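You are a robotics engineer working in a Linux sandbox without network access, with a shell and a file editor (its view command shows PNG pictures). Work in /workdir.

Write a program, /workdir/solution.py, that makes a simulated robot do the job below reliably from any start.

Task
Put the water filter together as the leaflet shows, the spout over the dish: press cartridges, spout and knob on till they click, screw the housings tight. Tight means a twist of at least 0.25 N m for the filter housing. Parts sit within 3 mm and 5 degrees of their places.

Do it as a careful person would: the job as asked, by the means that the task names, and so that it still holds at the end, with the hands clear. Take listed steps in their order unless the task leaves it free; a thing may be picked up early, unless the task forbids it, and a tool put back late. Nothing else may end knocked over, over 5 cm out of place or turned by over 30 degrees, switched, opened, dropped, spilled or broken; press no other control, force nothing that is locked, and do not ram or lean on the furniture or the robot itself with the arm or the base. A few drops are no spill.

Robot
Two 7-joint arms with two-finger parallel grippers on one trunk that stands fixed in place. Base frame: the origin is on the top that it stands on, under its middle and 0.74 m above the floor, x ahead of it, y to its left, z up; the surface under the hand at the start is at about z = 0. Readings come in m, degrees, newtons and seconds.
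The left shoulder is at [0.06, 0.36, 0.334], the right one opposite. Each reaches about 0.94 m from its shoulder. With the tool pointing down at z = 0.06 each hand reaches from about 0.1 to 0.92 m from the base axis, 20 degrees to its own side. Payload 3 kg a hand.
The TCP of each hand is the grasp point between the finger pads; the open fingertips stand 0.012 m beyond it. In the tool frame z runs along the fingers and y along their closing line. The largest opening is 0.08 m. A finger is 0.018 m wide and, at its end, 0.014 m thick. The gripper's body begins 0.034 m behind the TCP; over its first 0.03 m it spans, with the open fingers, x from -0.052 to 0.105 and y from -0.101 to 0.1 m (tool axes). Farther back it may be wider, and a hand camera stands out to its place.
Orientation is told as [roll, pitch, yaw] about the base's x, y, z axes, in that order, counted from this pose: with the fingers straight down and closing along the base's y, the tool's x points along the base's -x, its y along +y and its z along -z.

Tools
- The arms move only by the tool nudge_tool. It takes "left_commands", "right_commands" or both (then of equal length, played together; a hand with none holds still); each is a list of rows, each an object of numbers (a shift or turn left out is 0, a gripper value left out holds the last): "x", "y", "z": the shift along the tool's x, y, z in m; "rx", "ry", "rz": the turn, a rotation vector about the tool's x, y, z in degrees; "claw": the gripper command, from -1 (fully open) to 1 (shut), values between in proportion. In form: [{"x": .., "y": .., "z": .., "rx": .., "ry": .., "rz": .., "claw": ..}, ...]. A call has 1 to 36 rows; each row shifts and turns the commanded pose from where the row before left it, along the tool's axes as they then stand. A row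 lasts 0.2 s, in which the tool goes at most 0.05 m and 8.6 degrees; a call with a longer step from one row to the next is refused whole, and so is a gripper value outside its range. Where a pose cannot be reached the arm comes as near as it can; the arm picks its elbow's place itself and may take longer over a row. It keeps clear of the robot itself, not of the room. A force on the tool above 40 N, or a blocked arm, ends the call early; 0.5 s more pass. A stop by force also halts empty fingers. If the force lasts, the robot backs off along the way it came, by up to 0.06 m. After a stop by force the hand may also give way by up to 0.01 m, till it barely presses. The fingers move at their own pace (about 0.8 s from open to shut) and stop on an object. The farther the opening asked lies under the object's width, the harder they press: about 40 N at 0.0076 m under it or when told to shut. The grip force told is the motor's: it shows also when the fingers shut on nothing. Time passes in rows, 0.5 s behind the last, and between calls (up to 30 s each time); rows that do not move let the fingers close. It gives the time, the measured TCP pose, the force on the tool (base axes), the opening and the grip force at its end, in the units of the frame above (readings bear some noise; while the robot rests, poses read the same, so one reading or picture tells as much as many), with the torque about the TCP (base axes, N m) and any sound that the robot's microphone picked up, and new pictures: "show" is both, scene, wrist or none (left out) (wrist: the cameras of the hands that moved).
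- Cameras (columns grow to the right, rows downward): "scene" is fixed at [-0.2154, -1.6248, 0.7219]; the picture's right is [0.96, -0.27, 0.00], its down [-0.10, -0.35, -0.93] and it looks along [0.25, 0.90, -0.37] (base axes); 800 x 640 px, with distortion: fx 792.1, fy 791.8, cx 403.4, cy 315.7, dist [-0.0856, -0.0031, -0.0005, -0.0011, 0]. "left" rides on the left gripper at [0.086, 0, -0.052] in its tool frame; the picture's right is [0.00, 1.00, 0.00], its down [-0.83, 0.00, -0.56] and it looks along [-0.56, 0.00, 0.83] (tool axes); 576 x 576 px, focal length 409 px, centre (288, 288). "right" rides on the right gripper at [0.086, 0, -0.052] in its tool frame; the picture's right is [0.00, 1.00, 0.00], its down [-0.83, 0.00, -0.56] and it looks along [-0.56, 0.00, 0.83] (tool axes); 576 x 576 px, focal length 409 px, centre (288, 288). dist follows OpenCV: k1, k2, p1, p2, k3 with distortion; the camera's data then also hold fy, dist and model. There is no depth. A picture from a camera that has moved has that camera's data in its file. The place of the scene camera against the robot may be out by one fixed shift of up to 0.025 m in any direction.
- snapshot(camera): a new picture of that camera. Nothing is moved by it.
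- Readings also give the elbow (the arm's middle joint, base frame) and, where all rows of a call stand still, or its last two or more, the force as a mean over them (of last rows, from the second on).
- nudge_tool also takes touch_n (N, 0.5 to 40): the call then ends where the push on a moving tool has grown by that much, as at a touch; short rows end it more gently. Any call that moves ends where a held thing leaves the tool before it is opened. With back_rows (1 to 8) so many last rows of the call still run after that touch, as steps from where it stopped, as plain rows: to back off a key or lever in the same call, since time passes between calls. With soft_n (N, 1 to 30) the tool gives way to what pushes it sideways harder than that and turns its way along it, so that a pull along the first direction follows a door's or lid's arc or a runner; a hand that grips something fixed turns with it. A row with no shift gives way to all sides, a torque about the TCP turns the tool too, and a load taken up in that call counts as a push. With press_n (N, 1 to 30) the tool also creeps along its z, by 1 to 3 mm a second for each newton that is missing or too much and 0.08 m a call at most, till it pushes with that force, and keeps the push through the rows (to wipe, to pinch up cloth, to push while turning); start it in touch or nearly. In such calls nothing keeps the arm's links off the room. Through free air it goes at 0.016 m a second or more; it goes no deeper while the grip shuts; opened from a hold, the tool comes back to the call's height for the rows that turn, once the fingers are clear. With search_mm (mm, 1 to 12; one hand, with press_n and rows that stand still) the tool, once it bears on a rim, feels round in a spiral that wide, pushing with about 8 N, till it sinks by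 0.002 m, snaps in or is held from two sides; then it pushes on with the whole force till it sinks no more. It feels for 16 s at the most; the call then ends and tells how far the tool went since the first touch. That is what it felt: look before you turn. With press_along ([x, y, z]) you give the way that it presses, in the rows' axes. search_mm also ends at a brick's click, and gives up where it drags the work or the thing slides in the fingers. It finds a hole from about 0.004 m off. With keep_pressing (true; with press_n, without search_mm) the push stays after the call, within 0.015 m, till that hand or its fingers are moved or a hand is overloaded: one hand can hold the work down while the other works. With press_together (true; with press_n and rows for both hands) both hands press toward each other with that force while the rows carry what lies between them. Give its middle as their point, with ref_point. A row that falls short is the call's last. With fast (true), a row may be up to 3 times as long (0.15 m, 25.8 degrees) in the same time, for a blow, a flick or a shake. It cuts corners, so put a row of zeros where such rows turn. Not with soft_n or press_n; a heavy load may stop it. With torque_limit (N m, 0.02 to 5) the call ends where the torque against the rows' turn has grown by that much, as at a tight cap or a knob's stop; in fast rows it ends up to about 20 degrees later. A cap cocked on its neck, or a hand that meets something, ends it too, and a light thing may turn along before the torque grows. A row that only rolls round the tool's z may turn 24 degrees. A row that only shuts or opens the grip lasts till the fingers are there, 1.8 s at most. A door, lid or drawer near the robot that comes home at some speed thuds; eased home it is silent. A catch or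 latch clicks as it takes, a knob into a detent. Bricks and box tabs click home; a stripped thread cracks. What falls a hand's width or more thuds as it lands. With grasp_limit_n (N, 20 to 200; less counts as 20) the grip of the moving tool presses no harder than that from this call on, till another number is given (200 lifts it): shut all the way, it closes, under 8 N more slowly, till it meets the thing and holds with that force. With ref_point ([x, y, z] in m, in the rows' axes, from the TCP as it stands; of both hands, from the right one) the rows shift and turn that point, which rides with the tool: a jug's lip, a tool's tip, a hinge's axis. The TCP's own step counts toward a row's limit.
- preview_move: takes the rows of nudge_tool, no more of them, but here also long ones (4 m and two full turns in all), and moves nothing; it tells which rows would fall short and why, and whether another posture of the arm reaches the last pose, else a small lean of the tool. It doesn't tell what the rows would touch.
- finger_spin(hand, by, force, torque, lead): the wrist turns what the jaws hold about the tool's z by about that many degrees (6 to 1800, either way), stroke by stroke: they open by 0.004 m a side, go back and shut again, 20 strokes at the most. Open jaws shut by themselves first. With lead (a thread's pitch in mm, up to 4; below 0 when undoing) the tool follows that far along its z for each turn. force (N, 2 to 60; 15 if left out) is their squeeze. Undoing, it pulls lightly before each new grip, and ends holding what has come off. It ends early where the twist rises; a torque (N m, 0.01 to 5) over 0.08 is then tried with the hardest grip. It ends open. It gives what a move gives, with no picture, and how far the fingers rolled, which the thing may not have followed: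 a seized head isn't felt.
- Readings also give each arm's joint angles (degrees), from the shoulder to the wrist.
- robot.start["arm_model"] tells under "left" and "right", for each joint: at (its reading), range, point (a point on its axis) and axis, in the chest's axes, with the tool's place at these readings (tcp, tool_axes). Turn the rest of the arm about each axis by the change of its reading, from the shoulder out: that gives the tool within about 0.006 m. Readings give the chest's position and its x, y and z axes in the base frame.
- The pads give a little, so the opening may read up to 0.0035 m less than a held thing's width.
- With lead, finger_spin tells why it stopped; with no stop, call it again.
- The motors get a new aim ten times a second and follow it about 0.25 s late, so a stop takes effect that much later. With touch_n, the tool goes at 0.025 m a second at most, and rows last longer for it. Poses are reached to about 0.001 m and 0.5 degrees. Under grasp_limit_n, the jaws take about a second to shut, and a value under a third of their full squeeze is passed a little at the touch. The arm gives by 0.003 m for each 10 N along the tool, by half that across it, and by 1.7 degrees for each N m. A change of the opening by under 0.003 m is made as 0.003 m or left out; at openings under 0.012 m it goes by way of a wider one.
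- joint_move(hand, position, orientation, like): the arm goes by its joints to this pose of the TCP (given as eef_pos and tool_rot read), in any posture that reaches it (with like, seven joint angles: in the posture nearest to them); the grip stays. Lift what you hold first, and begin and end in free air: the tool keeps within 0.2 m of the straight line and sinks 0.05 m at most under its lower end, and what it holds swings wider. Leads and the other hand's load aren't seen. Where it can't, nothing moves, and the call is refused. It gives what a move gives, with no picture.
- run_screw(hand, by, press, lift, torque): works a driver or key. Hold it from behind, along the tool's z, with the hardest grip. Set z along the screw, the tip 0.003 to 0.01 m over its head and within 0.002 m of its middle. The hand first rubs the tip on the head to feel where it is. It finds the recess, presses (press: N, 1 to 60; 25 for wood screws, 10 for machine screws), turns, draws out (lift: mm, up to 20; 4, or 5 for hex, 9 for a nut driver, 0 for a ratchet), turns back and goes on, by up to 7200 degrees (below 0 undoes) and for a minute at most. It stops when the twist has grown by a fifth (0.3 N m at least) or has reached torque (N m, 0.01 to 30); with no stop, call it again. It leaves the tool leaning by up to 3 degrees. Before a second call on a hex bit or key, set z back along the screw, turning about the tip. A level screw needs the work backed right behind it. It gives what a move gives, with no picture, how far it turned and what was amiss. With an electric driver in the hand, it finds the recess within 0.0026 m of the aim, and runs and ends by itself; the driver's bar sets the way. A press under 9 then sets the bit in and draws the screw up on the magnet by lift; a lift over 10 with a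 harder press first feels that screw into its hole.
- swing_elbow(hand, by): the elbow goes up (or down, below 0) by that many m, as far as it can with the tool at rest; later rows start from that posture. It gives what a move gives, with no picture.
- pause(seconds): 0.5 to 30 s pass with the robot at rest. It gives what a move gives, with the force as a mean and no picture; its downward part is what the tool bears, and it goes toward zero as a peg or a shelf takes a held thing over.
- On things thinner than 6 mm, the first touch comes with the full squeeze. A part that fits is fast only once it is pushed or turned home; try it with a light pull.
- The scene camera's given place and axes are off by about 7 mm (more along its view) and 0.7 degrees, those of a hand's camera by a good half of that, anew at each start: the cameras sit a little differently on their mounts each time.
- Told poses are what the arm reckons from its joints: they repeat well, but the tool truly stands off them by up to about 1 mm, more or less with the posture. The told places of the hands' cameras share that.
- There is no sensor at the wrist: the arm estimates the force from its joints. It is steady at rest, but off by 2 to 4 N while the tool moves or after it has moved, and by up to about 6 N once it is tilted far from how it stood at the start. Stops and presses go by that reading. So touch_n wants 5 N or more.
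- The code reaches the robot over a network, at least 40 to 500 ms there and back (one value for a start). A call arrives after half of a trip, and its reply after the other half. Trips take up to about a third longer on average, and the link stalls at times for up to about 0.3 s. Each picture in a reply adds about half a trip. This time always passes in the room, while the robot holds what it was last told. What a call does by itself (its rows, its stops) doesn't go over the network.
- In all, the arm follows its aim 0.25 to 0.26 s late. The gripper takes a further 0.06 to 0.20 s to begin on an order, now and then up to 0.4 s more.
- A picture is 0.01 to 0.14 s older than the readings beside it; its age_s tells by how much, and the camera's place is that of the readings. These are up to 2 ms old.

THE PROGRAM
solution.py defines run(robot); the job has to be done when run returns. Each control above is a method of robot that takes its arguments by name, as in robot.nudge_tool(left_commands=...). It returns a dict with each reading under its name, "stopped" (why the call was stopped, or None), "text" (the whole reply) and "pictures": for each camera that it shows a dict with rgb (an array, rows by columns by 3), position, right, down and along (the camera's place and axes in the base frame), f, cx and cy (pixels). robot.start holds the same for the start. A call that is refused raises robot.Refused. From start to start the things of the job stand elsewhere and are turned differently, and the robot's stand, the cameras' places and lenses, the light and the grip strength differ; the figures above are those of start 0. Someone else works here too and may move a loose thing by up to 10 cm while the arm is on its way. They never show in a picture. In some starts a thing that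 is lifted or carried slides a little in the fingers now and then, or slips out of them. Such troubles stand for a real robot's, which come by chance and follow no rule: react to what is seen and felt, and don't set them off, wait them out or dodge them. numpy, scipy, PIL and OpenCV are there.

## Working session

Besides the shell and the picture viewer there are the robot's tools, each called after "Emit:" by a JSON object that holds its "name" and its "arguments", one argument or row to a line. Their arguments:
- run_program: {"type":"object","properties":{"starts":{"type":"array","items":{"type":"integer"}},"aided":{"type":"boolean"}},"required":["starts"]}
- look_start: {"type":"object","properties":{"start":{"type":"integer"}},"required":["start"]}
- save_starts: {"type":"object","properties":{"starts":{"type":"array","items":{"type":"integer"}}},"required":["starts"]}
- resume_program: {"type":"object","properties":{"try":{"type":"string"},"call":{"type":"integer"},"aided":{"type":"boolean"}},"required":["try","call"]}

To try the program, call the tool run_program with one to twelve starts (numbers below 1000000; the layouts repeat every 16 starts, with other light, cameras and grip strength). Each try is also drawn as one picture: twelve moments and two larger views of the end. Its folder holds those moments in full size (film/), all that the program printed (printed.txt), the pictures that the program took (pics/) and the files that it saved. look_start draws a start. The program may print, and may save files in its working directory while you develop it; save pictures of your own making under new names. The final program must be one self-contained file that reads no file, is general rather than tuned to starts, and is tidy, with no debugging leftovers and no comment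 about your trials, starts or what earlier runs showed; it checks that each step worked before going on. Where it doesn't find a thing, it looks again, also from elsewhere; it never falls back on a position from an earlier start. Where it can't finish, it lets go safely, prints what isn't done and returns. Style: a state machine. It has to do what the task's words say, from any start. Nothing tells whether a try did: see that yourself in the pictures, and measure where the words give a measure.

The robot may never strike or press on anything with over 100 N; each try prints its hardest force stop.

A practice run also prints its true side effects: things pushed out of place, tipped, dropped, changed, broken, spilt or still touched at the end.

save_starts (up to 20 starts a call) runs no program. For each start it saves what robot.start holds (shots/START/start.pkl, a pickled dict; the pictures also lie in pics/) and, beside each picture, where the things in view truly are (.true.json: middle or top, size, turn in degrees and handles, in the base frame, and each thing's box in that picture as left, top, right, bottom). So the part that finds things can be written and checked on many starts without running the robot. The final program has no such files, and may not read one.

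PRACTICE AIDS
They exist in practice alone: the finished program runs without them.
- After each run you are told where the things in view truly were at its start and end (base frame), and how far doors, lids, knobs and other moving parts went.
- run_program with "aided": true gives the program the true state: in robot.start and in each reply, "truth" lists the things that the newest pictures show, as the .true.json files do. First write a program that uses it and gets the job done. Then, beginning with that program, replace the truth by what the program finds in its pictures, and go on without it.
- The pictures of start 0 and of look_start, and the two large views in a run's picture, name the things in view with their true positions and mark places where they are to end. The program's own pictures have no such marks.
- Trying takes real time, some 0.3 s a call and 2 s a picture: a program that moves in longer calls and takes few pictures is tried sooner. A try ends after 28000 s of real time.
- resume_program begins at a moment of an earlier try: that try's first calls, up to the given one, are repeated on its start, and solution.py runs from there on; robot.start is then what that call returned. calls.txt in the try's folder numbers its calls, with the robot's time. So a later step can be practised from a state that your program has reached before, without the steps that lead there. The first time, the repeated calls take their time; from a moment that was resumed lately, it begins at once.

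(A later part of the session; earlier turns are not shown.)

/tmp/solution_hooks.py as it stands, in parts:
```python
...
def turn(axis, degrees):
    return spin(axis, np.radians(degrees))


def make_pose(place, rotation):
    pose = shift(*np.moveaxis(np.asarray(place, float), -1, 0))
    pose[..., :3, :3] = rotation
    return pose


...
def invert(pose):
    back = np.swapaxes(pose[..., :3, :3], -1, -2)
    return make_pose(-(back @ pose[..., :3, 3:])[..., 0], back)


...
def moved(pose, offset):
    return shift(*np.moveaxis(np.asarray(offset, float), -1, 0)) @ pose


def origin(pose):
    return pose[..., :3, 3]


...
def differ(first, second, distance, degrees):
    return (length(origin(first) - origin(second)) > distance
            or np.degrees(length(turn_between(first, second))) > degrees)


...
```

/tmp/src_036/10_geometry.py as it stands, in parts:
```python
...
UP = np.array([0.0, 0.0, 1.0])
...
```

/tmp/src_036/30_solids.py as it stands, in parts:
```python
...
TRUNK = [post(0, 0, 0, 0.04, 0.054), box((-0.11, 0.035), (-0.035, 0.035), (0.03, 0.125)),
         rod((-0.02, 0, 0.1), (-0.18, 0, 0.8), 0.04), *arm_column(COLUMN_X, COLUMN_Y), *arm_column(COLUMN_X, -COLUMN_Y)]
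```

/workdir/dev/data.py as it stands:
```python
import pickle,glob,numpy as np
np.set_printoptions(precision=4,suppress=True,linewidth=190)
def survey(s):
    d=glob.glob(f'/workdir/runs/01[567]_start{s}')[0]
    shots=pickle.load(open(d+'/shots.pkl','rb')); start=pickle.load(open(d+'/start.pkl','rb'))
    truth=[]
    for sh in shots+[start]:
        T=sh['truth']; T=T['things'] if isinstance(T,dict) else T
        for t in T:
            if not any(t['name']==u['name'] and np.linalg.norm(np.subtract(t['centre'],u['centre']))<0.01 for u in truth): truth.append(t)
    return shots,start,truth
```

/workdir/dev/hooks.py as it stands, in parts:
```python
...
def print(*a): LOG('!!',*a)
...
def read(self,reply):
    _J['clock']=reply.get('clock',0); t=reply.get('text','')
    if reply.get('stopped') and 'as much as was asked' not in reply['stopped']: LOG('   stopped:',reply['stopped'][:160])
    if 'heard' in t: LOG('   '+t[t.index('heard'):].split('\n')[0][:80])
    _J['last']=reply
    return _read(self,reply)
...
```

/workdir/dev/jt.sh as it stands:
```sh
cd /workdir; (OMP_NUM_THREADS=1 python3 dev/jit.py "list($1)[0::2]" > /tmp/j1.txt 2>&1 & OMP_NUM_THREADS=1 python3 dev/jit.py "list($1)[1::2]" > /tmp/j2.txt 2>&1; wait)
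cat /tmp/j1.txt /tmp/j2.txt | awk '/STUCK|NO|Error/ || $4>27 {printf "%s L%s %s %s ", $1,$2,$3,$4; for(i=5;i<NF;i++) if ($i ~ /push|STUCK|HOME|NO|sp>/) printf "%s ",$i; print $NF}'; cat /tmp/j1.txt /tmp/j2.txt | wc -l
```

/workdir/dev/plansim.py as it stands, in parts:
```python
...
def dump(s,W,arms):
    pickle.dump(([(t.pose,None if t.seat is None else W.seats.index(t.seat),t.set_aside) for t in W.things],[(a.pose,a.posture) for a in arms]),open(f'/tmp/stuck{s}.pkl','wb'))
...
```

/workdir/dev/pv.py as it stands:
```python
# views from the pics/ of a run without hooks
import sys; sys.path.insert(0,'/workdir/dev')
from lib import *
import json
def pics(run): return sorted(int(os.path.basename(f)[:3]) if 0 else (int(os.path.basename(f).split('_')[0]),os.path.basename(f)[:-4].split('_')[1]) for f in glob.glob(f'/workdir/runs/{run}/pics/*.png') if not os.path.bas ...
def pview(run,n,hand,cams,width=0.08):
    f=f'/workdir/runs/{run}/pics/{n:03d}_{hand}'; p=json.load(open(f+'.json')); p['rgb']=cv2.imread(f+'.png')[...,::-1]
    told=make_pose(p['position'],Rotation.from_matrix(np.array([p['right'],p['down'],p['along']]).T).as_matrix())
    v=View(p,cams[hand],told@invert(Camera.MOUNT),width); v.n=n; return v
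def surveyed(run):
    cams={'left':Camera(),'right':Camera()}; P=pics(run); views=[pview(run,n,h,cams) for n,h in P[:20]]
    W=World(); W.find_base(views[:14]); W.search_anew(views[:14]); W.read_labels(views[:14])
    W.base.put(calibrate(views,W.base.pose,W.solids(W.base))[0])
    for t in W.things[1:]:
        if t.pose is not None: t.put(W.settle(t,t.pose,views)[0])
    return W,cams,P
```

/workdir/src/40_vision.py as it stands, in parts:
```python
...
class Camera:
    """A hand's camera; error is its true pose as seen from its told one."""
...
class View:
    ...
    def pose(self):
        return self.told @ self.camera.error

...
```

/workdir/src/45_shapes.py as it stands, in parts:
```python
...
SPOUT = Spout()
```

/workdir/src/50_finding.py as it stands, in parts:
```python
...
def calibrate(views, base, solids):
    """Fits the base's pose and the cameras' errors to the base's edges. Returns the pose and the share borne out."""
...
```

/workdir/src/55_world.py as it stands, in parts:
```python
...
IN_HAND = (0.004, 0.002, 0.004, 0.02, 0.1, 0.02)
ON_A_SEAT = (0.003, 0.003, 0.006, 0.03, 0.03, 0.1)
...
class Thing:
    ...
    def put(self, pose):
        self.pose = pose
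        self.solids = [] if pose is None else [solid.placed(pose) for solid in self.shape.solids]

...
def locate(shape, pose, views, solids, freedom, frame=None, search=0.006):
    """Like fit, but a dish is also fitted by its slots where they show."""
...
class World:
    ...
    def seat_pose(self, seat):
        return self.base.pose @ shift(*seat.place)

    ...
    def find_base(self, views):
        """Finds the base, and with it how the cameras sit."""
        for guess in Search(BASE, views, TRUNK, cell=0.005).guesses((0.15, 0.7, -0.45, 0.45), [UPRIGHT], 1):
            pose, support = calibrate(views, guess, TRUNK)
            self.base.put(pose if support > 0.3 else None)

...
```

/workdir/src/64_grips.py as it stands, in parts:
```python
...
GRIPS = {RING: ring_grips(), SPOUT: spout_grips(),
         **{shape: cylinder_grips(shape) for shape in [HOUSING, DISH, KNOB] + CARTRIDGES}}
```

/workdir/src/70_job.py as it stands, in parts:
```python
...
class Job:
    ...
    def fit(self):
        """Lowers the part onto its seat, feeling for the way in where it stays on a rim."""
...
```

```bash
cd /workdir && sed -n '835,880p' runs/084_start331/calls.txt | cut -c1-220; grep -n "SPOUT" src/*.py | grep -v "55_world\|70_job"
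```

```text
835 1865.0 s nudge_tool
836 1867.0 s nudge_tool
837 1867.3 s preview_move
838 1875.1 s nudge_tool
839 1877.9 s nudge_tool
840 1878.0 s snapshot
841 1879.2 s nudge_tool
842 1880.5 s nudge_tool
843 1883.5 s nudge_tool
844 1886.3 s nudge_tool
845 1888.5 s nudge_tool
846 1889.3 s nudge_tool
847 1891.5 s nudge_tool
848 1892.3 s nudge_tool
849 1894.5 s nudge_tool
850 1896.3 s nudge_tool
851 1896.3 s snapshot
852 1896.6 s preview_move
853 1902.2 s nudge_tool
854 1902.3 s snapshot
855 1902.6 s preview_move
856 1908.7 s nudge_tool
857 1908.8 s snapshot
858 1909.1 s preview_move
859 1916.9 s nudge_tool
860 1917.9 s nudge_tool
861 1918.0 s snapshot
862 1919.3 s preview_move
863 1927.1 s nudge_tool
864 1930.5 s nudge_tool
src/45_shapes.py:8:RECESS, SPOUT_POST, KNOB_POST = (-0.021, -0.102), (0.034, -0.102), (0.020, -0.158)
src/45_shapes.py:182:     post(*SPOUT_POST, DECK, 0.0503, 0.006), post(*KNOB_POST, DECK, 0.044, 0.005)]
src/45_shapes.py:214:SPOUT = Spout()
src/64_grips.py:45:    grips += side_grips(SPOUT, (0.122, 0.1), (-20, 20, -40, -60), 0.008, 0, 2.0)
src/64_grips.py:47:        place = origin(SPOUT.loop @ turn(1, -bend) @ shift(0.028))
src/64_grips.py:49:    for azimuth, (lie, _) in zip((-90, 90), SPOUT.lies):
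src/64_grips.py:50:        across = (side_grips(SPOUT, [0.02], (90, 100, 80, 110, 70, 122, 135), 0.026, 0.003, 1.0, azimuth)
src/64_grips.py:51:                  + side_grips(SPOUT, (0.09, 0.105, 0.072, 0.054), (80, 70, 90), 0.008, 0.002, 0, azimuth))
src/64_grips.py:53:            across += side_grips(SPOUT, [0.02], (90, 105, 120), 0.026, 0.003, 2.0, azimuth + roll)
src/64_grips.py:55:            spot = lie @ SPOUT.loop @ turn(1, -bend) @ shift(0.028)
src/64_grips.py:90:GRIPS = {RING: ring_grips(), SPOUT: spout_grips(),
src/66_planning.py:52:    if part.shape is SPOUT:
src/66_planning.py:65:    if part.shape is not SPOUT:
src/66_planning.py:67:    loop, angle = origin(part.pose @ SPOUT.loop), np.angle(complex(*part.pose[:2, 2]) / complex(*offset[:2]))
src/66_planning.py:74:    tools = moved(tools, origin(part.pose @ SPOUT.loop) * [1, 1, 0] - origin(backed(tools, -0.008)))
src/66_planning.py:281:        places = pose[None] if seat.shape is SPOUT else pose @ HEADINGS
src/66_planning.py:298:        solids, rows = solids + part.solids * (part.shape is SPOUT), []
src/66_planning.py:315:        costs += 8 * np.maximum(tools[:, 2, 2] + 0.5, 0) * (part.shape is not SPOUT)
src/66_planning.py:397:        limit = np.inf if part.set_aside or part.shape is SPOUT else AWKWARD
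src/66_planning.py:405:        stands = abs(lie[2, 2]) > 0.8 and part.shape is not SPOUT
src/66_planning.py:415:        if part.shape is SPOUT:
src/66_planning.py:426:                    aim, more = (in_the_hook, 0.025) if part.shape is SPOUT else (behind, 0.015)
```

```bash
cd /workdir && cat dev/rv.py; sed -n 186,216p src/45_shapes.py; sed -n 40,62p src/64_grips.py; grep -n "def carry_route" -A32 src/66_planning.py; ls runs/072_*/ | head -20; nproc
```

```text
import sys; sys.path.insert(0,'/workdir/dev')
from lib import *
import pickle
def rundir(r): return sorted(glob.glob(f'/workdir/runs/{r}*'),key=len)[0]
def getview(r,n):
    d=pickle.load(open(rundir(r)+'/view%03d.pkl'%n,'rb')); p=dict(d['pic']); p['rgb']=cv2.imdecode(p['rgb'],cv2.IMREAD_COLOR)
    c=Camera(); c.error=d['error']; c.calibrated=True; v=View(p,c,d['tool'],d['width']); v.d=d
    W=World()
    for t,P,k in zip(W.things,d['things'],d['seats']): t.put(P); t.seat=None if k is None else W.seats[k]
    part=None if d['part'] is None else W.things[d['part']]
    if d['hold'] is not None: part.put(d['tool']@invert(d['hold']))
    return v,W,part
def getplanner(r,n):
    v,W,part=getview(r,n)
    class R: start=pickle.load(open(rundir(r)+'/start.pkl','rb'))
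    arms=[Arm(R,h) for h in('left','right')]
    for a,(p,q) in zip(arms,v.d['arms']): a.pose,a.posture=p,q
    return v,W,part,arms,Planner(W,arms)
def dots(v,shape,pose,solids,im,col=(0,255,255)):
    for q in visible_outline(v,shape,pose,solids)[1]: cv2.circle(im,tuple(np.round(q*16).astype(int)),12,col,-1,cv2.LINE_AA,4)
if __name__=='__main__':
    ims=[]
    for a in sys.argv[2:]:
        r,n=a.split(':') if ':' in a else (sys.argv[1],a); v,W,part=getview(r,int(n)); im=v.rgb[...,::-1].copy()
        if part is not None and part.pose is not None: dots(v,part.shape,part.pose,W.solids(part),im)
        im=cv2.flip(im,-1) if 0 else im; cv2.putText(im,n+' '+v.d['state'],(5,20),0,0.7,(0,0,255),2); ims.append(im)
    tile(ims,3 if len(ims)!=4 else 2)
    + [trace(rectangle(*label, DECK, 0.0097, 0.025), 0.006) for label in LABELS]
    + [trace(circle(*neck, NECK_TOP, 0.020, 72), 0.005) for neck in NECKS],
    [trace(rectangle(0, 0, DECK, 0.05, 0.177), 0.03)], [trace(rectangle(0, 0, DECK, 0.07, 0.2), 0.03)])
DECK_TOP = box((-0.054, 0.054), (-0.181, 0.181), (DECK - 0.001, DECK))
DECK_MARKS = [post(*RECESS, 0.022, DECK, 0.031)] + [
    box((x - 0.011, x + 0.011), (y - 0.026, y + 0.026), (DECK - 0.001, DECK)) for x, y in LABELS]
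RULES = ([trace(on_leaflet((-0.202, up), (0.202, up)), 0.012, False) for up in (0.001, 0.010, 0.097, 0.185)]
         + [trace(on_leaflet((y, 0.010), (y, 0.185)), 0.012, False)
            for y in (-0.21, -0.202, -0.0675, 0.0675, 0.202, 0.21)])
LEAFLET = Fixture(
    "leaflet", "busy", [Solid([(x, y, z) for y in (-0.21, 0.21) for x, z in ((0, 0), (0.153, 0.265), (0.193, 0))])],
    range(-45, 46, 1), RULES, RULES + [trace(on_leaflet((-0.19, 0.045), (0.19, 0.045)), 0.012, False)],
    [trace([(-0.014, -0.21, 0), (-0.014, 0.21, 0)], 0.012, False)]
    + [trace(on_leaflet((y, 0), (y, 0.15)), 0.012, False) for y in (-0.225, 0.225)])
REST = Fixture(
    "spout rest", "wood",
    [box((-0.045, 0.045), (-0.035, 0.035), (0, 0.01)), box((-0.022, 0.022), (-0.006, 0.006), (0, 0.028))],
    range(0, 180, 6), [trace(rectangle(0, 0, 0.009, 0.045, 0.035), 0.005)],
    [trace(rectangle(0, 0, 0.01, 0.04, 0.03), 0.01)], [trace(rectangle(0, 0, 0.01, 0.051, 0.041), 0.01)])

RING = Round("seal ring", "red", [(0.0249, 0), (0.0293, 0), (0.0293, 0.008), (0.0249, 0.008), (0.0249, 0)], rolls=False)
CARTRIDGES = [Round(f"{colour} cartridge", colour, chamfered(0.0171, 0.085, 0.0008, 0.0006),
                    seams=[(0.0167, 0.0004), (0.0167, 0.0847)]) for colour in ("white", "black", "green")]
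HOUSING = Round("housing", "blue", chamfered(0.0282, 0.098, 0.0001, 0.0022), seams=[(0.028, 0.016), (0.028, 0.09)])
DISH = Round("dish", "busy", chamfered(0.028, 0.02, 0.001, 0.001), plate=0.025)
DISH.lies.append((DISH.flipped, [0]))  # Of its plain underside, only the rim stands out.
GRILLE = Grille(DISH)
KNOB = Round("knob", "blue", chamfered(0.0145, 0.026, 0.0002, 0.002))
SPOUT = Spout()

def spout_grips():
    """From the top when it stands; by the hook when it leans; as deep as the table allows when it lies."""
    grips = both_ways((-0.002, 0, 0.125), 0, 0.008, 0, True)
    grips[0].cost += 3  # The hook would hide the collar from the camera.
    grips += side_grips(SPOUT, (0.122, 0.1), (-20, 20, -40, -60), 0.008, 0, 2.0)
    for bend, slant in itertools.product((60, 90, 120), (0, -25, 25)):
        place = origin(SPOUT.loop @ turn(1, -bend) @ shift(0.028))
        grips += both_ways(place, bend - 90 + slant, 0.008, 4 + abs(slant) / 50)
    for azimuth, (lie, _) in zip((-90, 90), SPOUT.lies):
        across = (side_grips(SPOUT, [0.02], (90, 100, 80, 110, 70, 122, 135), 0.026, 0.003, 1.0, azimuth)
                  + side_grips(SPOUT, (0.09, 0.105, 0.072, 0.054), (80, 70, 90), 0.008, 0.002, 0, azimuth))
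        for roll in (-10, 10):
            across += side_grips(SPOUT, [0.02], (90, 105, 120), 0.026, 0.003, 2.0, azimuth + roll)
        for bend in (30, 60, 75, 90, 105, 120, 150):
            spot = lie @ SPOUT.loop @ turn(1, -bend) @ shift(0.028)
            plumb = moved(spin(2, math.atan2(spot[1, 2], spot[0, 2])), origin(spot) + 0.002 * UP) @ TOOL_DOWN
            for half, tilt in itertools.product((0, 180), (0, 14, -14)):
                tool = invert(lie) @ plumb @ turn(2, half) @ turn(1, tilt)
                across.append(Grip(tool, 0.008, 2 + bend / 100 + abs(tilt) / 30, stands=False))
        for grip in across:
            lift = 0.0012 - tips_height(lie @ grip.tool, 0.03)
            grips.append(replace(grip, cost=grip.cost - 100 * max(lift, 0)))
323:    def carry_route(self, arm, part, hold, grip, target, costs, solids, start=None, posture=None):
324-        """The best place for the held part and the route there, or None."""
325-        tools = target.places @ hold
326-        balls = np.vstack([hand_balls(grip.width), carry_balls(invert(hold), part.shape.balls)])
327-        now = arm.pose if start is None else start
328-        costs = costs + 0.3 * length(turn_between(now, tools))
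329-        found = []
330-        for i in cheapest(costs, 10):
331-            route = self.route(arm, moved(tools[i], target.hover * UP), tools[i], balls, solids, start, posture, True)
332-            if route is not None:
333-                found.append((costs[i] + route.cost, target.places[i], route))
334-                if len(found) > 2 or found[-1][0] < 2 * costs[i] + 1:
335-                    break
336-        return min(found, key=lambda entry: entry[0])[1:] if found else None
337-
338-    def transfer(self, part, target, without, routed=True, limit=np.inf):
339-        """The best way to bring the part to the target, or None. Unless routed, tells only whether there is room."""
340-        solids = self.solids(part, *without)
341-        grips = [grip for grip in GRIPS[part.shape] if grip.fits or not target.seat]
342-        picks = self.picks(part, grips, solids)
343-        if not picks or not len(target.places) or target.seat and self.taken(part, target, without):
344-            return None
345-        indices, tools, openings, costs = picks
346-        placing, options = {}, []
347-        for arm in self.arms:
348-            fetching = arm_costs(arm, tools, costs + self.effort(arm, tools), solids, 250)
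349-            usable = 0
350-            for i in dict.fromkeys(indices[cheapest(fetching, len(fetching))]):
351-                placing[arm, i] = self.placings(arm, part, grips[i].tool, grips[i], target, solids)
352-                if np.isfinite(placing[arm, i]).any():
353-                    if not routed:
354-                        return True
355-                    options += [(fetching[k] + placing[arm, i].min() + 0.3 * rank, arm, k)
runs/072_start307/:
calls.txt
film
film.png
pics
printed.txt
solution.py

runs/072_start308/:
calls.txt
film
film.png
pics
printed.txt
solution.py

runs/072_start309/:
calls.txt
film
film.png
2
```

```bash
cd /workdir && cat dev/lib.py; ls runs | tail -60 | tr '\n' ' '; ls runs/084_start331/pics | tail -40 | tr '\n' ' '; cat runs/084_start331/pics/867_*.json; cat dev/spins.py
```

```text
import sys,glob,os
sys.path.insert(0,'/workdir/dev')
from data import *
for f in sorted(glob.glob('/workdir/src/*.py')): exec(compile(open(f).read().replace('        part.put(found)\n','        self.debug=[(best,found)]; part.put(found)\n'),f,'exec'))
def tool_of(st,h): return make_pose(st[h+'_eef_pos'],Rotation.from_euler('xyz',st[h+'_tool_rot'],degrees=True).as_matrix())@TOOL_DOWN
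def views_of(shots,cams=None):
    cams=cams or {'left':Camera(),'right':Camera()}; out=[]
    for sh in shots:
        h,p=next(iter(sh['pictures'].items())); v=View(p,cams[h],tool_of(sh['state'],h),sh['state'][h+'_width']); v.hand=h; out.append(v)
    return out,cams
def crop(v,c,half,scale,pts=(),cols=((0,0,255),(0,255,255),(0,255,0),(255,0,255))):
    u=v.project(np.array([c],float))[0]; M=np.array([[-scale,0,(u[0]+half)*scale],[0,-scale,(u[1]+half)*scale]])
    im=cv2.warpAffine(v.rgb[...,::-1].copy(),M,(int(2*half*scale),)*2,flags=cv2.INTER_CUBIC)
    for P,col in zip(pts,cols):
        if len(P):
            for q in v.project(P)@M[:,:2].T+M[:,2]:
                if np.abs(q).max()<1e4: cv2.circle(im,tuple(np.round(q*16).astype(int)),10,col,-1,cv2.LINE_AA,4)
    return im
def tile(ims,cols,out='/workdir/v/a.png'):
    H=max(a.shape[0] for a in ims);W=max(a.shape[1] for a in ims); o=np.zeros((H*((len(ims)+cols-1)//cols),W*cols,3),np.uint8)
    for i,a in enumerate(ims):
        if a.ndim==2: a=cv2.cvtColor(np.clip(a*255,0,255).astype(np.uint8),cv2.COLOR_GRAY2BGR)
        o[i//cols*H:i//cols*H+a.shape[0],i%cols*W:i%cols*W+a.shape[1]]=a
    cv2.imwrite(out,o)
def calibrated(s):
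    import pickle
    cal=pickle.load(open('/workdir/dev/cal.pkl','rb'))
    shots,start,truth=survey(s); views,cams=views_of(shots)
    for h in cams: cams[h].error=cal[s][1][h]; cams[h].calibrated=True
    return views,cal[s][0],truth,start,shots
def wire(v,solids,im=None,col=(0,255,255)):
    im=v.rgb[...,::-1].copy() if im is None else im
    for s in solids:
        if (carry(invert(v.pose),s.corners)[:,2]>0.01).all():
            cv2.polylines(im,[cv2.convexHull(np.round(v.project(s.corners)).astype(np.int32))],True,col,1,cv2.LINE_AA)
    return im
067_start296 067_start297 067_start298 067_start299 067_start300 067_start301 067_start302 067_start303 067_start304 067_start305 067_start306 069_start298 070_start296 071_start296 072_start307 072_start308 072_start309 072_start310 072_start311 072_start312 072_start313 072_start314 072_start315 072_start316 072_start317 072_start318 073_start309 074_start319 074_start320 074_start321 074_start322 074_start323 074_start324 074_start325 074_start326 074_start327 074_start328 074_start329 074_start330 075_start228 076_start228 077_start228 078_start228 079_start228 080_start228 081_start228 082_start228 083_start228 084_start331 084_start332 084_start333 084_start334 084_start335 084_start336 084_start337 084_start338 084_start339 084_start340 084_start341 084_start342 800_left.json 800_left.png 807_left.json 807_left.png 815_left.json 815_left.png 820_left.json 820_left.png 827_left.json 827_left.png 833_left.json 833_left.png 838_left.json 838_left.png 846_left.json 846_left.png 853_left.json 853_left.png 859_left.json 859_left.png 867_left.json 867_left.png 877_left.json 877_left.png 883_left.json 883_left.png 886_left.json 886_left.png 891_left.json 891_left.png 899_left.json 899_left.png 910_left.json 910_left.png 913_left.json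 913_left.png 916_left.json 916_left.png 921_left.json 921_left.png {"position": [0.5301, -0.1732, 0.2432], "right": [0.002, -1.0, -0.0023], "down": [-0.8245, -0.0029, 0.5659], "along": [-0.5658, 0.0007, -0.8245], "f": 409.3, "cx": 288.0, "cy": 288.0, "age_s": 0.022}# the wrist picture before each housing is turned: spins.py run...
import sys,glob,os,cv2,numpy as np
ims=[]; S=int(sys.argv[1])
for d in sorted(x for a in sys.argv[2:] for x in glob.glob(f'/workdir/runs/{a}')):
    calls=[l.split() for l in open(d+'/calls.txt')]; snaps=[int(c[0]) for c in calls if c[-1]=='snapshot']
    P=sorted((f for f in glob.glob(d+'/pics/*.png') if not os.path.basename(f).startswith('000')),key=lambda f:int(os.path.basename(f).split('_')[0]))
    ks=list(dict.fromkeys(sum(s<int(c[0]) for s in snaps)-1 for c in calls if c[-1]=='finger_spin'))
    print(d[-3:],ks,[(c[0],round(float(c[1])-float(b[1]))) for b,c in zip(calls,calls[1:]) if c[-1]=='finger_spin'])
    for k in ks:
        im=cv2.resize(cv2.imread(P[k])[20:330,133:443],(S,S),interpolation=cv2.INTER_AREA); cv2.putText(im,d[-3:],(3,16),0,0.55,(0,0,255),2); ims.append(im)
n=1200//S
while len(ims)%n: ims.append(np.zeros_like(ims[0]))
cv2.imwrite('/workdir/v/a.png',np.vstack([np.hstack(ims[i:i+n]) for i in range(0,len(ims),n)]))
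```

```bash
cd /workdir && cat > dev/spyaw.py <<'EOF'
import os; os.environ['OMP_NUM_THREADS']=os.environ['OPENBLAS_NUM_THREADS']='1'
import sys; sys.path.insert(0,'/workdir/dev')
from pv import *
cv2.setNumThreads(1)
def prep(run):
    f=f'/tmp/sy_{run}.pkl'
    if os.path.exists(f): return pickle.load(open(f,'rb'))
    cams={'left':Camera(),'right':Camera()}; P=pics(run); views=[pview(run,n,h,cams) for n,h in P[:20]]
    W=World(); W.find_base(views[:14]); base=calibrate(views,W.base.pose,TRUNK)[0]
    out=(base,{h:c.error for h,c in cams.items()},P); pickle.dump(out,open(f,'wb')); return out
def load(run):
    base,err,P=prep(run); cams={h:Camera() for h in err}
    for h in err: cams[h].error=err[h]; cams[h].calibrated=True
    W=World(); W.base.put(base)
    for seat in W.seats:
        part=[p for p in W.parts if p.shape is seat.shape and p.seat is None][0]; part.seat=seat; part.put(W.seat_pose(seat))
    sp=[p for p in W.parts if p.shape is SPOUT][0]
    found=None
    for k in range(len(P)-1,20,-1):
        n,h=P[k]; p=json.load(open(f'/workdir/runs/{run}/pics/{n:03d}_{h}.json'))
        tool=make_pose(p['position'],Rotation.from_matrix(np.array([p['right'],p['down'],p['along']]).T).as_matrix())@invert(Camera.MOUNT)
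        for g in GRIPS[SPOUT]:
            if g.fits and not differ(tool,moved(sp.pose@g.tool,0.04*UP),0.004,3): found=(k,g,tool); break
        if found: break
    return W,cams,P,sp,found
def rel(A,P):
    D=invert(A)@P
    return (origin(D)*1000).round(1).tolist(), np.degrees(Rotation.from_matrix(D[:3,:3]).as_rotvec()).round(1).tolist()
if __name__=='__main__':
  for run in sys.argv[1:]:
    W,cams,P,sp,found=load(run)
    rv=[pview(run,n,h,cams,0.04) for n,h in P[-3:]]
    F=[W.fit(sp,sp.pose@turn(2,y),rv,ON_A_SEAT) for y in (-9,-4.5,0,4.5,9)]
    txt=f'{run} END '+' '.join(f'{rel(sp.pose,Q)[1][2]}({s:.2f})' for Q,s in F)
    if found:
        k,g,tool=found; v=pview(run,*P[k],cams,0.006); A=tool@invert(g.tool)
        Q,s=locate(SPOUT,A,[v],[],IN_HAND,tool)
        txt+=f'\n   pic {P[k]} grip {origin(g.tool).round(3).tolist()} z {g.tool[:3,2].round(2).tolist()} x {g.tool[:3,0].round(1).tolist()} now {rel(A,Q)} {s:.2f}'
        for y in (-8,-4,0,4,8):
            Q,s=locate(SPOUT,A@turn(2,y),[v],[],(0.004,0.002,0.004,0.02,0.1,0.1),tool); txt+=f'\n      {y} {rel(A,Q)} {s:.2f}'
    print(txt,flush=True)
EOF
time (python3 dev/spyaw.py 084_start33{1,2,3} > /tmp/o1 2>&1 & python3 dev/spyaw.py 084_start33{4,5,6} > /tmp/o2 2>&1; wait); cat /tmp/o1 /tmp/o2
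```

```text
084_start331 END -6.9(0.70) -6.6(0.70) -3.8(0.62) 0.7(0.59) 8.0(0.56)
   pic (877, 'left') grip [-0.002, 0.0, 0.125] z [0.0, 0.0, -1.0] x [1.0, 0.0, 0.0] now ([1.5, -0.1, 1.1], [0.6, -1.0, 0.0]) 0.51
      -8 ([1.6, -0.3, 1.4], [0.6, -1.3, -7.8]) 0.51
      -4 ([1.4, -0.1, 1.2], [0.6, -1.0, -3.9]) 0.46
      0 ([1.5, -0.1, 0.8], [0.6, -1.2, 0.1]) 0.48
      4 ([1.9, -0.2, 1.8], [0.5, -1.5, 4.1]) 0.48
      8 ([1.6, -0.2, 2.0], [0.4, -1.3, 8.3]) 0.58
084_start332 END -2.0(0.60) -0.1(0.68) 0.0(0.67) 0.1(0.67) 2.0(0.62)
   pic (555, 'right') grip [-0.002, 0.0, 0.125] z [0.0, 0.0, -1.0] x [1.0, 0.0, 0.0] now ([-0.7, -0.1, -0.7], [-0.1, 0.7, 0.0]) 0.62
      -8 ([-1.0, -0.0, -0.9], [-0.1, 0.9, -8.0]) 0.63
      -4 ([-0.9, -0.1, -0.9], [-0.1, 0.8, -4.0]) 0.62
      0 ([-0.7, -0.1, -0.8], [-0.1, 0.7, 0.1]) 0.63
      4 ([-0.8, -0.1, -0.7], [-0.1, 0.8, 4.1]) 0.64
      8 ([-1.0, -0.0, -0.9], [0.0, 0.9, 8.0]) 0.61
084_start333 END -6.8(0.47) -1.1(0.57) -1.0(0.57) -1.0(0.57) 8.3(0.45)
   pic (680, 'left') grip [-0.002, 0.0, 0.125] z [0.0, 0.0, -1.0] x [1.0, 0.0, 0.0] now ([-0.2, 0.0, 1.7], [0.3, 0.3, -0.0]) 0.73
      -8 ([-0.3, 0.1, 1.6], [0.3, 0.6, -8.3]) 0.69
      -4 ([-0.6, 0.1, 0.9], [0.3, 0.8, -4.2]) 0.72
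      0 ([-0.2, 0.0, 1.6], [0.3, 0.3, -0.3]) 0.73
      4 ([-0.7, 0.2, 0.4], [0.4, 0.8, 3.7]) 0.68
      8 ([-0.6, 0.1, 0.7], [0.4, 0.5, 7.7]) 0.71
084_start334 END -4.0(0.57) -0.4(0.67) -0.2(0.66) 1.9(0.58) 6.1(0.53)
   pic (939, 'right') grip [-0.002, 0.0, 0.125] z [0.0, 0.0, -1.0] x [1.0, 0.0, 0.0] now ([-1.5, 0.1, 1.1], [0.1, 1.2, -0.0]) 0.63
      -8 ([-1.3, 0.2, 1.4], [0.0, 1.0, -8.1]) 0.66
      -4 ([-0.8, 0.2, 2.7], [0.1, 0.6, -4.1]) 0.65
      0 ([-1.4, 0.1, 1.1], [0.0, 1.1, -0.0]) 0.63
      4 ([-1.7, 0.1, 0.3], [0.1, 1.2, 4.0]) 0.62
      8 ([-1.4, 0.2, 1.1], [0.1, 0.9, 8.0]) 0.62
084_start335 END -6.8(0.53) -0.7(0.61) 0.5(0.64) 0.9(0.61) 5.5(0.51)
   pic (549, 'right') grip [-0.002, 0.0, 0.125] z [0.0, 0.0, -1.0] x [1.0, 0.0, 0.0] now ([-0.5, -0.2, 2.0], [-0.1, 0.7, -0.0]) 0.58
      -8 ([0.2, -0.3, 3.4], [-0.1, 0.1, -8.0]) 0.63
      -4 ([0.4, -0.3, 4.5], [-0.1, -0.0, -4.0]) 0.55
      0 ([-0.6, -0.2, 1.9], [-0.1, 0.7, -0.0]) 0.60
      4 ([-0.1, -0.3, 2.9], [-0.1, 0.1, 4.0]) 0.65
      8 ([0.7, -0.3, 5.1], [-0.2, -0.2, 7.9]) 0.61
084_start336 END -6.7(0.42) 1.1(0.61) 1.2(0.60) 1.2(0.61) 7.9(0.45)
   pic (607, 'right') grip [-0.002, 0.0, 0.125] z [0.0, 0.0, -1.0] x [1.0, 0.0, 0.0] now ([0.7, -0.5, 2.9], [-0.3, -0.5, -0.0]) 0.65
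      -8 ([0.3, -0.3, 1.6], [-0.2, -0.1, -8.1]) 0.65
      -4 ([0.4, -0.4, 2.2], [-0.2, -0.2, -4.1]) 0.63
      0 ([0.8, -0.4, 3.2], [-0.2, -0.6, -0.2]) 0.66
      4 ([0.5, -0.4, 2.2], [-0.2, -0.3, 3.9]) 0.67
      8 ([-0.2, -0.4, 0.3], [-0.2, 0.4, 8.0]) 0.67
real	0m5.039s
user	0m9.606s
sys	0m0.192s
```

```bash
cd /workdir && python3 - <<'EOF'
import re
s=open('dev/spyaw.py').read()
s=s.replace("        if found: break\n","        if found: hits.append(found); found=None\n        if len(hits)==2 or hits and k<hits[0][0]-1: break\n    found=hits[-1] if hits else None; W.check=hits[0][0] if hits else None\n").replace("    found=None\n    for k","    found=None; hits=[]\n    for k")
open('dev/spyaw.py','w').write(s)
EOF
time (python3 dev/spyaw.py 084_start33{1,2,3,4,5,6} > /tmp/o1 2>&1 & python3 dev/spyaw.py 084_start33{7,8,9} 084_start34{0,1,2} > /tmp/o2 2>&1; wait); cat /tmp/o1 /tmp/o2
```

```text
084_start331 END -6.9(0.70) -6.6(0.70) -3.8(0.62) 0.7(0.59) 8.0(0.56)
   pic (867, 'left') grip [-0.002, 0.0, 0.125] z [0.0, 0.0, -1.0] x [1.0, 0.0, 0.0] now ([-0.7, 2.9, 3.2], [1.5, -0.3, 0.0]) 0.62
      -8 ([-0.6, 2.9, 3.6], [1.5, -0.2, -7.7]) 0.66
      -4 ([-1.1, 3.0, 2.4], [1.5, 0.3, -4.2]) 0.67
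      0 ([-0.4, 2.9, 4.0], [1.5, -0.6, 0.3]) 0.62
      4 ([-0.8, 2.9, 2.8], [1.5, -0.3, 4.3]) 0.67
      8 ([-0.9, 3.0, 2.9], [1.6, -0.2, 8.3]) 0.61
084_start332 END -2.0(0.60) -0.1(0.68) 0.0(0.67) 0.1(0.67) 2.0(0.62)
   pic (555, 'right') grip [-0.002, 0.0, 0.125] z [0.0, 0.0, -1.0] x [1.0, 0.0, 0.0] now ([-0.7, -0.1, -0.7], [-0.1, 0.7, 0.0]) 0.62
      -8 ([-1.0, -0.0, -0.9], [-0.1, 0.9, -8.0]) 0.63
      -4 ([-0.9, -0.1, -0.9], [-0.1, 0.8, -4.0]) 0.62
      0 ([-0.7, -0.1, -0.8], [-0.1, 0.7, 0.1]) 0.63
      4 ([-0.8, -0.1, -0.7], [-0.1, 0.8, 4.1]) 0.64
      8 ([-1.0, -0.0, -0.9], [0.0, 0.9, 8.0]) 0.61
084_start333 END -6.8(0.47) -1.1(0.57) -1.0(0.57) -1.0(0.57) 8.3(0.45)
   pic (680, 'left') grip [-0.002, 0.0, 0.125] z [0.0, 0.0, -1.0] x [1.0, 0.0, 0.0] now ([-0.2, 0.0, 1.7], [0.3, 0.3, -0.0]) 0.73
      -8 ([-0.3, 0.1, 1.6], [0.3, 0.6, -8.3]) 0.69
      -4 ([-0.6, 0.1, 0.9], [0.3, 0.8, -4.2]) 0.72
      0 ([-0.2, 0.0, 1.6], [0.3, 0.3, -0.3]) 0.73
      4 ([-0.7, 0.2, 0.4], [0.4, 0.8, 3.7]) 0.68
      8 ([-0.6, 0.1, 0.7], [0.4, 0.5, 7.7]) 0.71
084_start334 END -4.0(0.57) -0.4(0.67) -0.2(0.66) 1.9(0.58) 6.1(0.53)
   pic (939, 'right') grip [-0.002, 0.0, 0.125] z [0.0, 0.0, -1.0] x [1.0, 0.0, 0.0] now ([-1.5, 0.1, 1.1], [0.1, 1.2, -0.0]) 0.63
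      -8 ([-1.3, 0.2, 1.4], [0.0, 1.0, -8.1]) 0.66
      -4 ([-0.8, 0.2, 2.7], [0.1, 0.6, -4.1]) 0.65
      0 ([-1.4, 0.1, 1.1], [0.0, 1.1, -0.0]) 0.63
      4 ([-1.7, 0.1, 0.3], [0.1, 1.2, 4.0]) 0.62
      8 ([-1.4, 0.2, 1.1], [0.1, 0.9, 8.0]) 0.62
084_start335 END -6.8(0.53) -0.7(0.61) 0.5(0.64) 0.9(0.61) 5.5(0.51)
   pic (549, 'right') grip [-0.002, 0.0, 0.125] z [0.0, 0.0, -1.0] x [1.0, 0.0, 0.0] now ([-0.5, -0.2, 2.0], [-0.1, 0.7, -0.0]) 0.58
      -8 ([0.2, -0.3, 3.4], [-0.1, 0.1, -8.0]) 0.63
      -4 ([0.4, -0.3, 4.5], [-0.1, -0.0, -4.0]) 0.55
      0 ([-0.6, -0.2, 1.9], [-0.1, 0.7, -0.0]) 0.60
      4 ([-0.1, -0.3, 2.9], [-0.1, 0.1, 4.0]) 0.65
      8 ([0.7, -0.3, 5.1], [-0.2, -0.2, 7.9]) 0.61
084_start336 END -6.7(0.42) 1.1(0.61) 1.2(0.60) 1.2(0.61) 7.9(0.45)
   pic (607, 'right') grip [-0.002, 0.0, 0.125] z [0.0, 0.0, -1.0] x [1.0, 0.0, 0.0] now ([0.7, -0.5, 2.9], [-0.3, -0.5, -0.0]) 0.65
      -8 ([0.3, -0.3, 1.6], [-0.2, -0.1, -8.1]) 0.65
      -4 ([0.4, -0.4, 2.2], [-0.2, -0.2, -4.1]) 0.63
      0 ([0.8, -0.4, 3.2], [-0.2, -0.6, -0.2]) 0.66
      4 ([0.5, -0.4, 2.2], [-0.2, -0.3, 3.9]) 0.67
      8 ([-0.2, -0.4, 0.3], [-0.2, 0.4, 8.0]) 0.67
084_start337 END -5.3(0.50) -0.9(0.56) 1.1(0.61) 1.3(0.61) 7.0(0.51)
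   pic (531, 'right') grip [-0.002, 0.0, 0.125] z [0.0, 0.0, -1.0] x [1.0, 0.0, 0.0] now ([0.9, 0.1, 4.2], [-0.1, -0.4, 0.0]) 0.66
      -8 ([0.1, 0.1, 2.9], [-0.1, 0.2, -7.9]) 0.68
      -4 ([0.5, 0.1, 3.5], [-0.1, -0.1, -4.0]) 0.64
      0 ([0.9, 0.1, 4.2], [-0.1, -0.4, 0.0]) 0.66
      4 ([-0.4, 0.2, 1.0], [-0.0, 0.6, 4.1]) 0.58
      8 ([0.1, 0.1, 2.6], [-0.1, 0.4, 8.1]) 0.66
084_start338 END -3.3(0.46) 0.5(0.56) 1.5(0.62) 2.0(0.61) 5.9(0.50)
   pic (648, 'left') grip [-0.002, 0.0, 0.125] z [0.0, 0.0, -1.0] x [1.0, 0.0, 0.0] now ([-0.6, -0.2, 1.2], [-0.4, 0.4, 0.0]) 0.68
      -8 ([-0.8, -0.1, 1.0], [-0.4, 0.5, -7.8]) 0.67
      -4 ([-0.4, -0.2, 1.8], [-0.4, 0.2, -3.8]) 0.69
      0 ([-0.7, -0.2, 0.9], [-0.4, 0.5, 0.2]) 0.70
      4 ([-0.8, -0.1, 0.8], [-0.3, 0.6, 4.3]) 0.68
      8 ([-0.8, -0.2, 1.1], [-0.3, 0.5, 8.2]) 0.66
084_start339 END -6.4(0.51) -0.3(0.60) -0.0(0.60) 0.3(0.59) 5.0(0.47)
   pic (569, 'left') grip [-0.002, 0.0, 0.125] z [0.0, 0.0, -1.0] x [1.0, 0.0, 0.0] now ([-1.1, -0.2, 1.7], [-0.0, 0.4, 0.0]) 0.63
      -8 ([-0.8, -0.2, 2.0], [-0.1, 0.3, -8.0]) 0.66
      -4 ([-0.9, -0.2, 2.0], [-0.1, 0.3, -4.0]) 0.66
      0 ([-1.1, -0.2, 1.6], [-0.0, 0.4, 0.0]) 0.63
      4 ([-1.0, -0.2, 1.8], [-0.0, 0.4, 4.0]) 0.63
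      8 ([-0.9, -0.2, 2.0], [-0.0, 0.4, 8.0]) 0.63
084_start340 END -7.8(0.46) -1.5(0.56) -1.0(0.57) -0.2(0.55) 6.3(0.48)
   pic (744, 'left') grip [-0.002, 0.0, 0.125] z [0.0, 0.0, -1.0] x [1.0, 0.0, 0.0] now ([-0.6, 0.0, 0.4], [-0.1, -0.4, -0.0]) 0.66
      -8 ([-0.4, 0.1, 1.3], [-0.1, -0.6, -8.1]) 0.67
      -4 ([-0.1, 0.1, 1.9], [-0.1, -0.8, -4.0]) 0.71
      0 ([-0.6, 0.0, 0.4], [-0.1, -0.4, -0.0]) 0.64
      4 ([-0.1, 0.1, 2.1], [-0.1, -0.8, 4.0]) 0.73
      8 ([-0.4, 0.1, 1.3], [-0.1, -0.5, 8.0]) 0.65
084_start341 END -7.1(0.51) -0.7(0.66) -0.5(0.64) -0.5(0.64) 4.3(0.48)
   pic (588, 'left') grip [-0.002, 0.0, 0.125] z [0.0, 0.0, -1.0] x [1.0, 0.0, 0.0] now ([-0.3, -0.2, 1.6], [0.1, 0.2, -0.0]) 0.64
      -8 ([-0.2, -0.2, 1.9], [0.1, -0.1, -8.1]) 0.64
      -4 ([-0.2, -0.2, 1.8], [0.1, -0.1, -4.1]) 0.61
      0 ([-0.1, -0.2, 2.2], [0.1, -0.2, -0.1]) 0.64
      4 ([-0.1, -0.2, 2.4], [0.1, -0.2, 3.9]) 0.65
      8 ([-0.2, -0.2, 2.0], [0.1, -0.1, 7.9]) 0.61
084_start342 END -6.4(0.49) -0.1(0.60) 0.1(0.61) 0.6(0.60) 6.1(0.50)
   pic (641, 'right') grip [-0.002, 0.0, 0.125] z [0.0, 0.0, -1.0] x [1.0, 0.0, 0.0] now ([-0.1, -0.1, 2.5], [0.2, 0.3, -0.0]) 0.64
      -8 ([-0.2, 0.0, 1.8], [0.2, 0.5, -8.1]) 0.70
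      -4 ([-0.1, -0.0, 2.2], [0.2, 0.3, -4.1]) 0.70
      0 ([-0.1, -0.1, 2.5], [0.2, 0.3, -0.1]) 0.64
      4 ([-0.5, -0.1, 0.9], [0.2, 0.5, 3.9]) 0.71
      8 ([-0.4, -0.0, 1.4], [0.2, 0.6, 7.9]) 0.71
real	0m9.525s
user	0m11.833s
sys	0m0.216s
```

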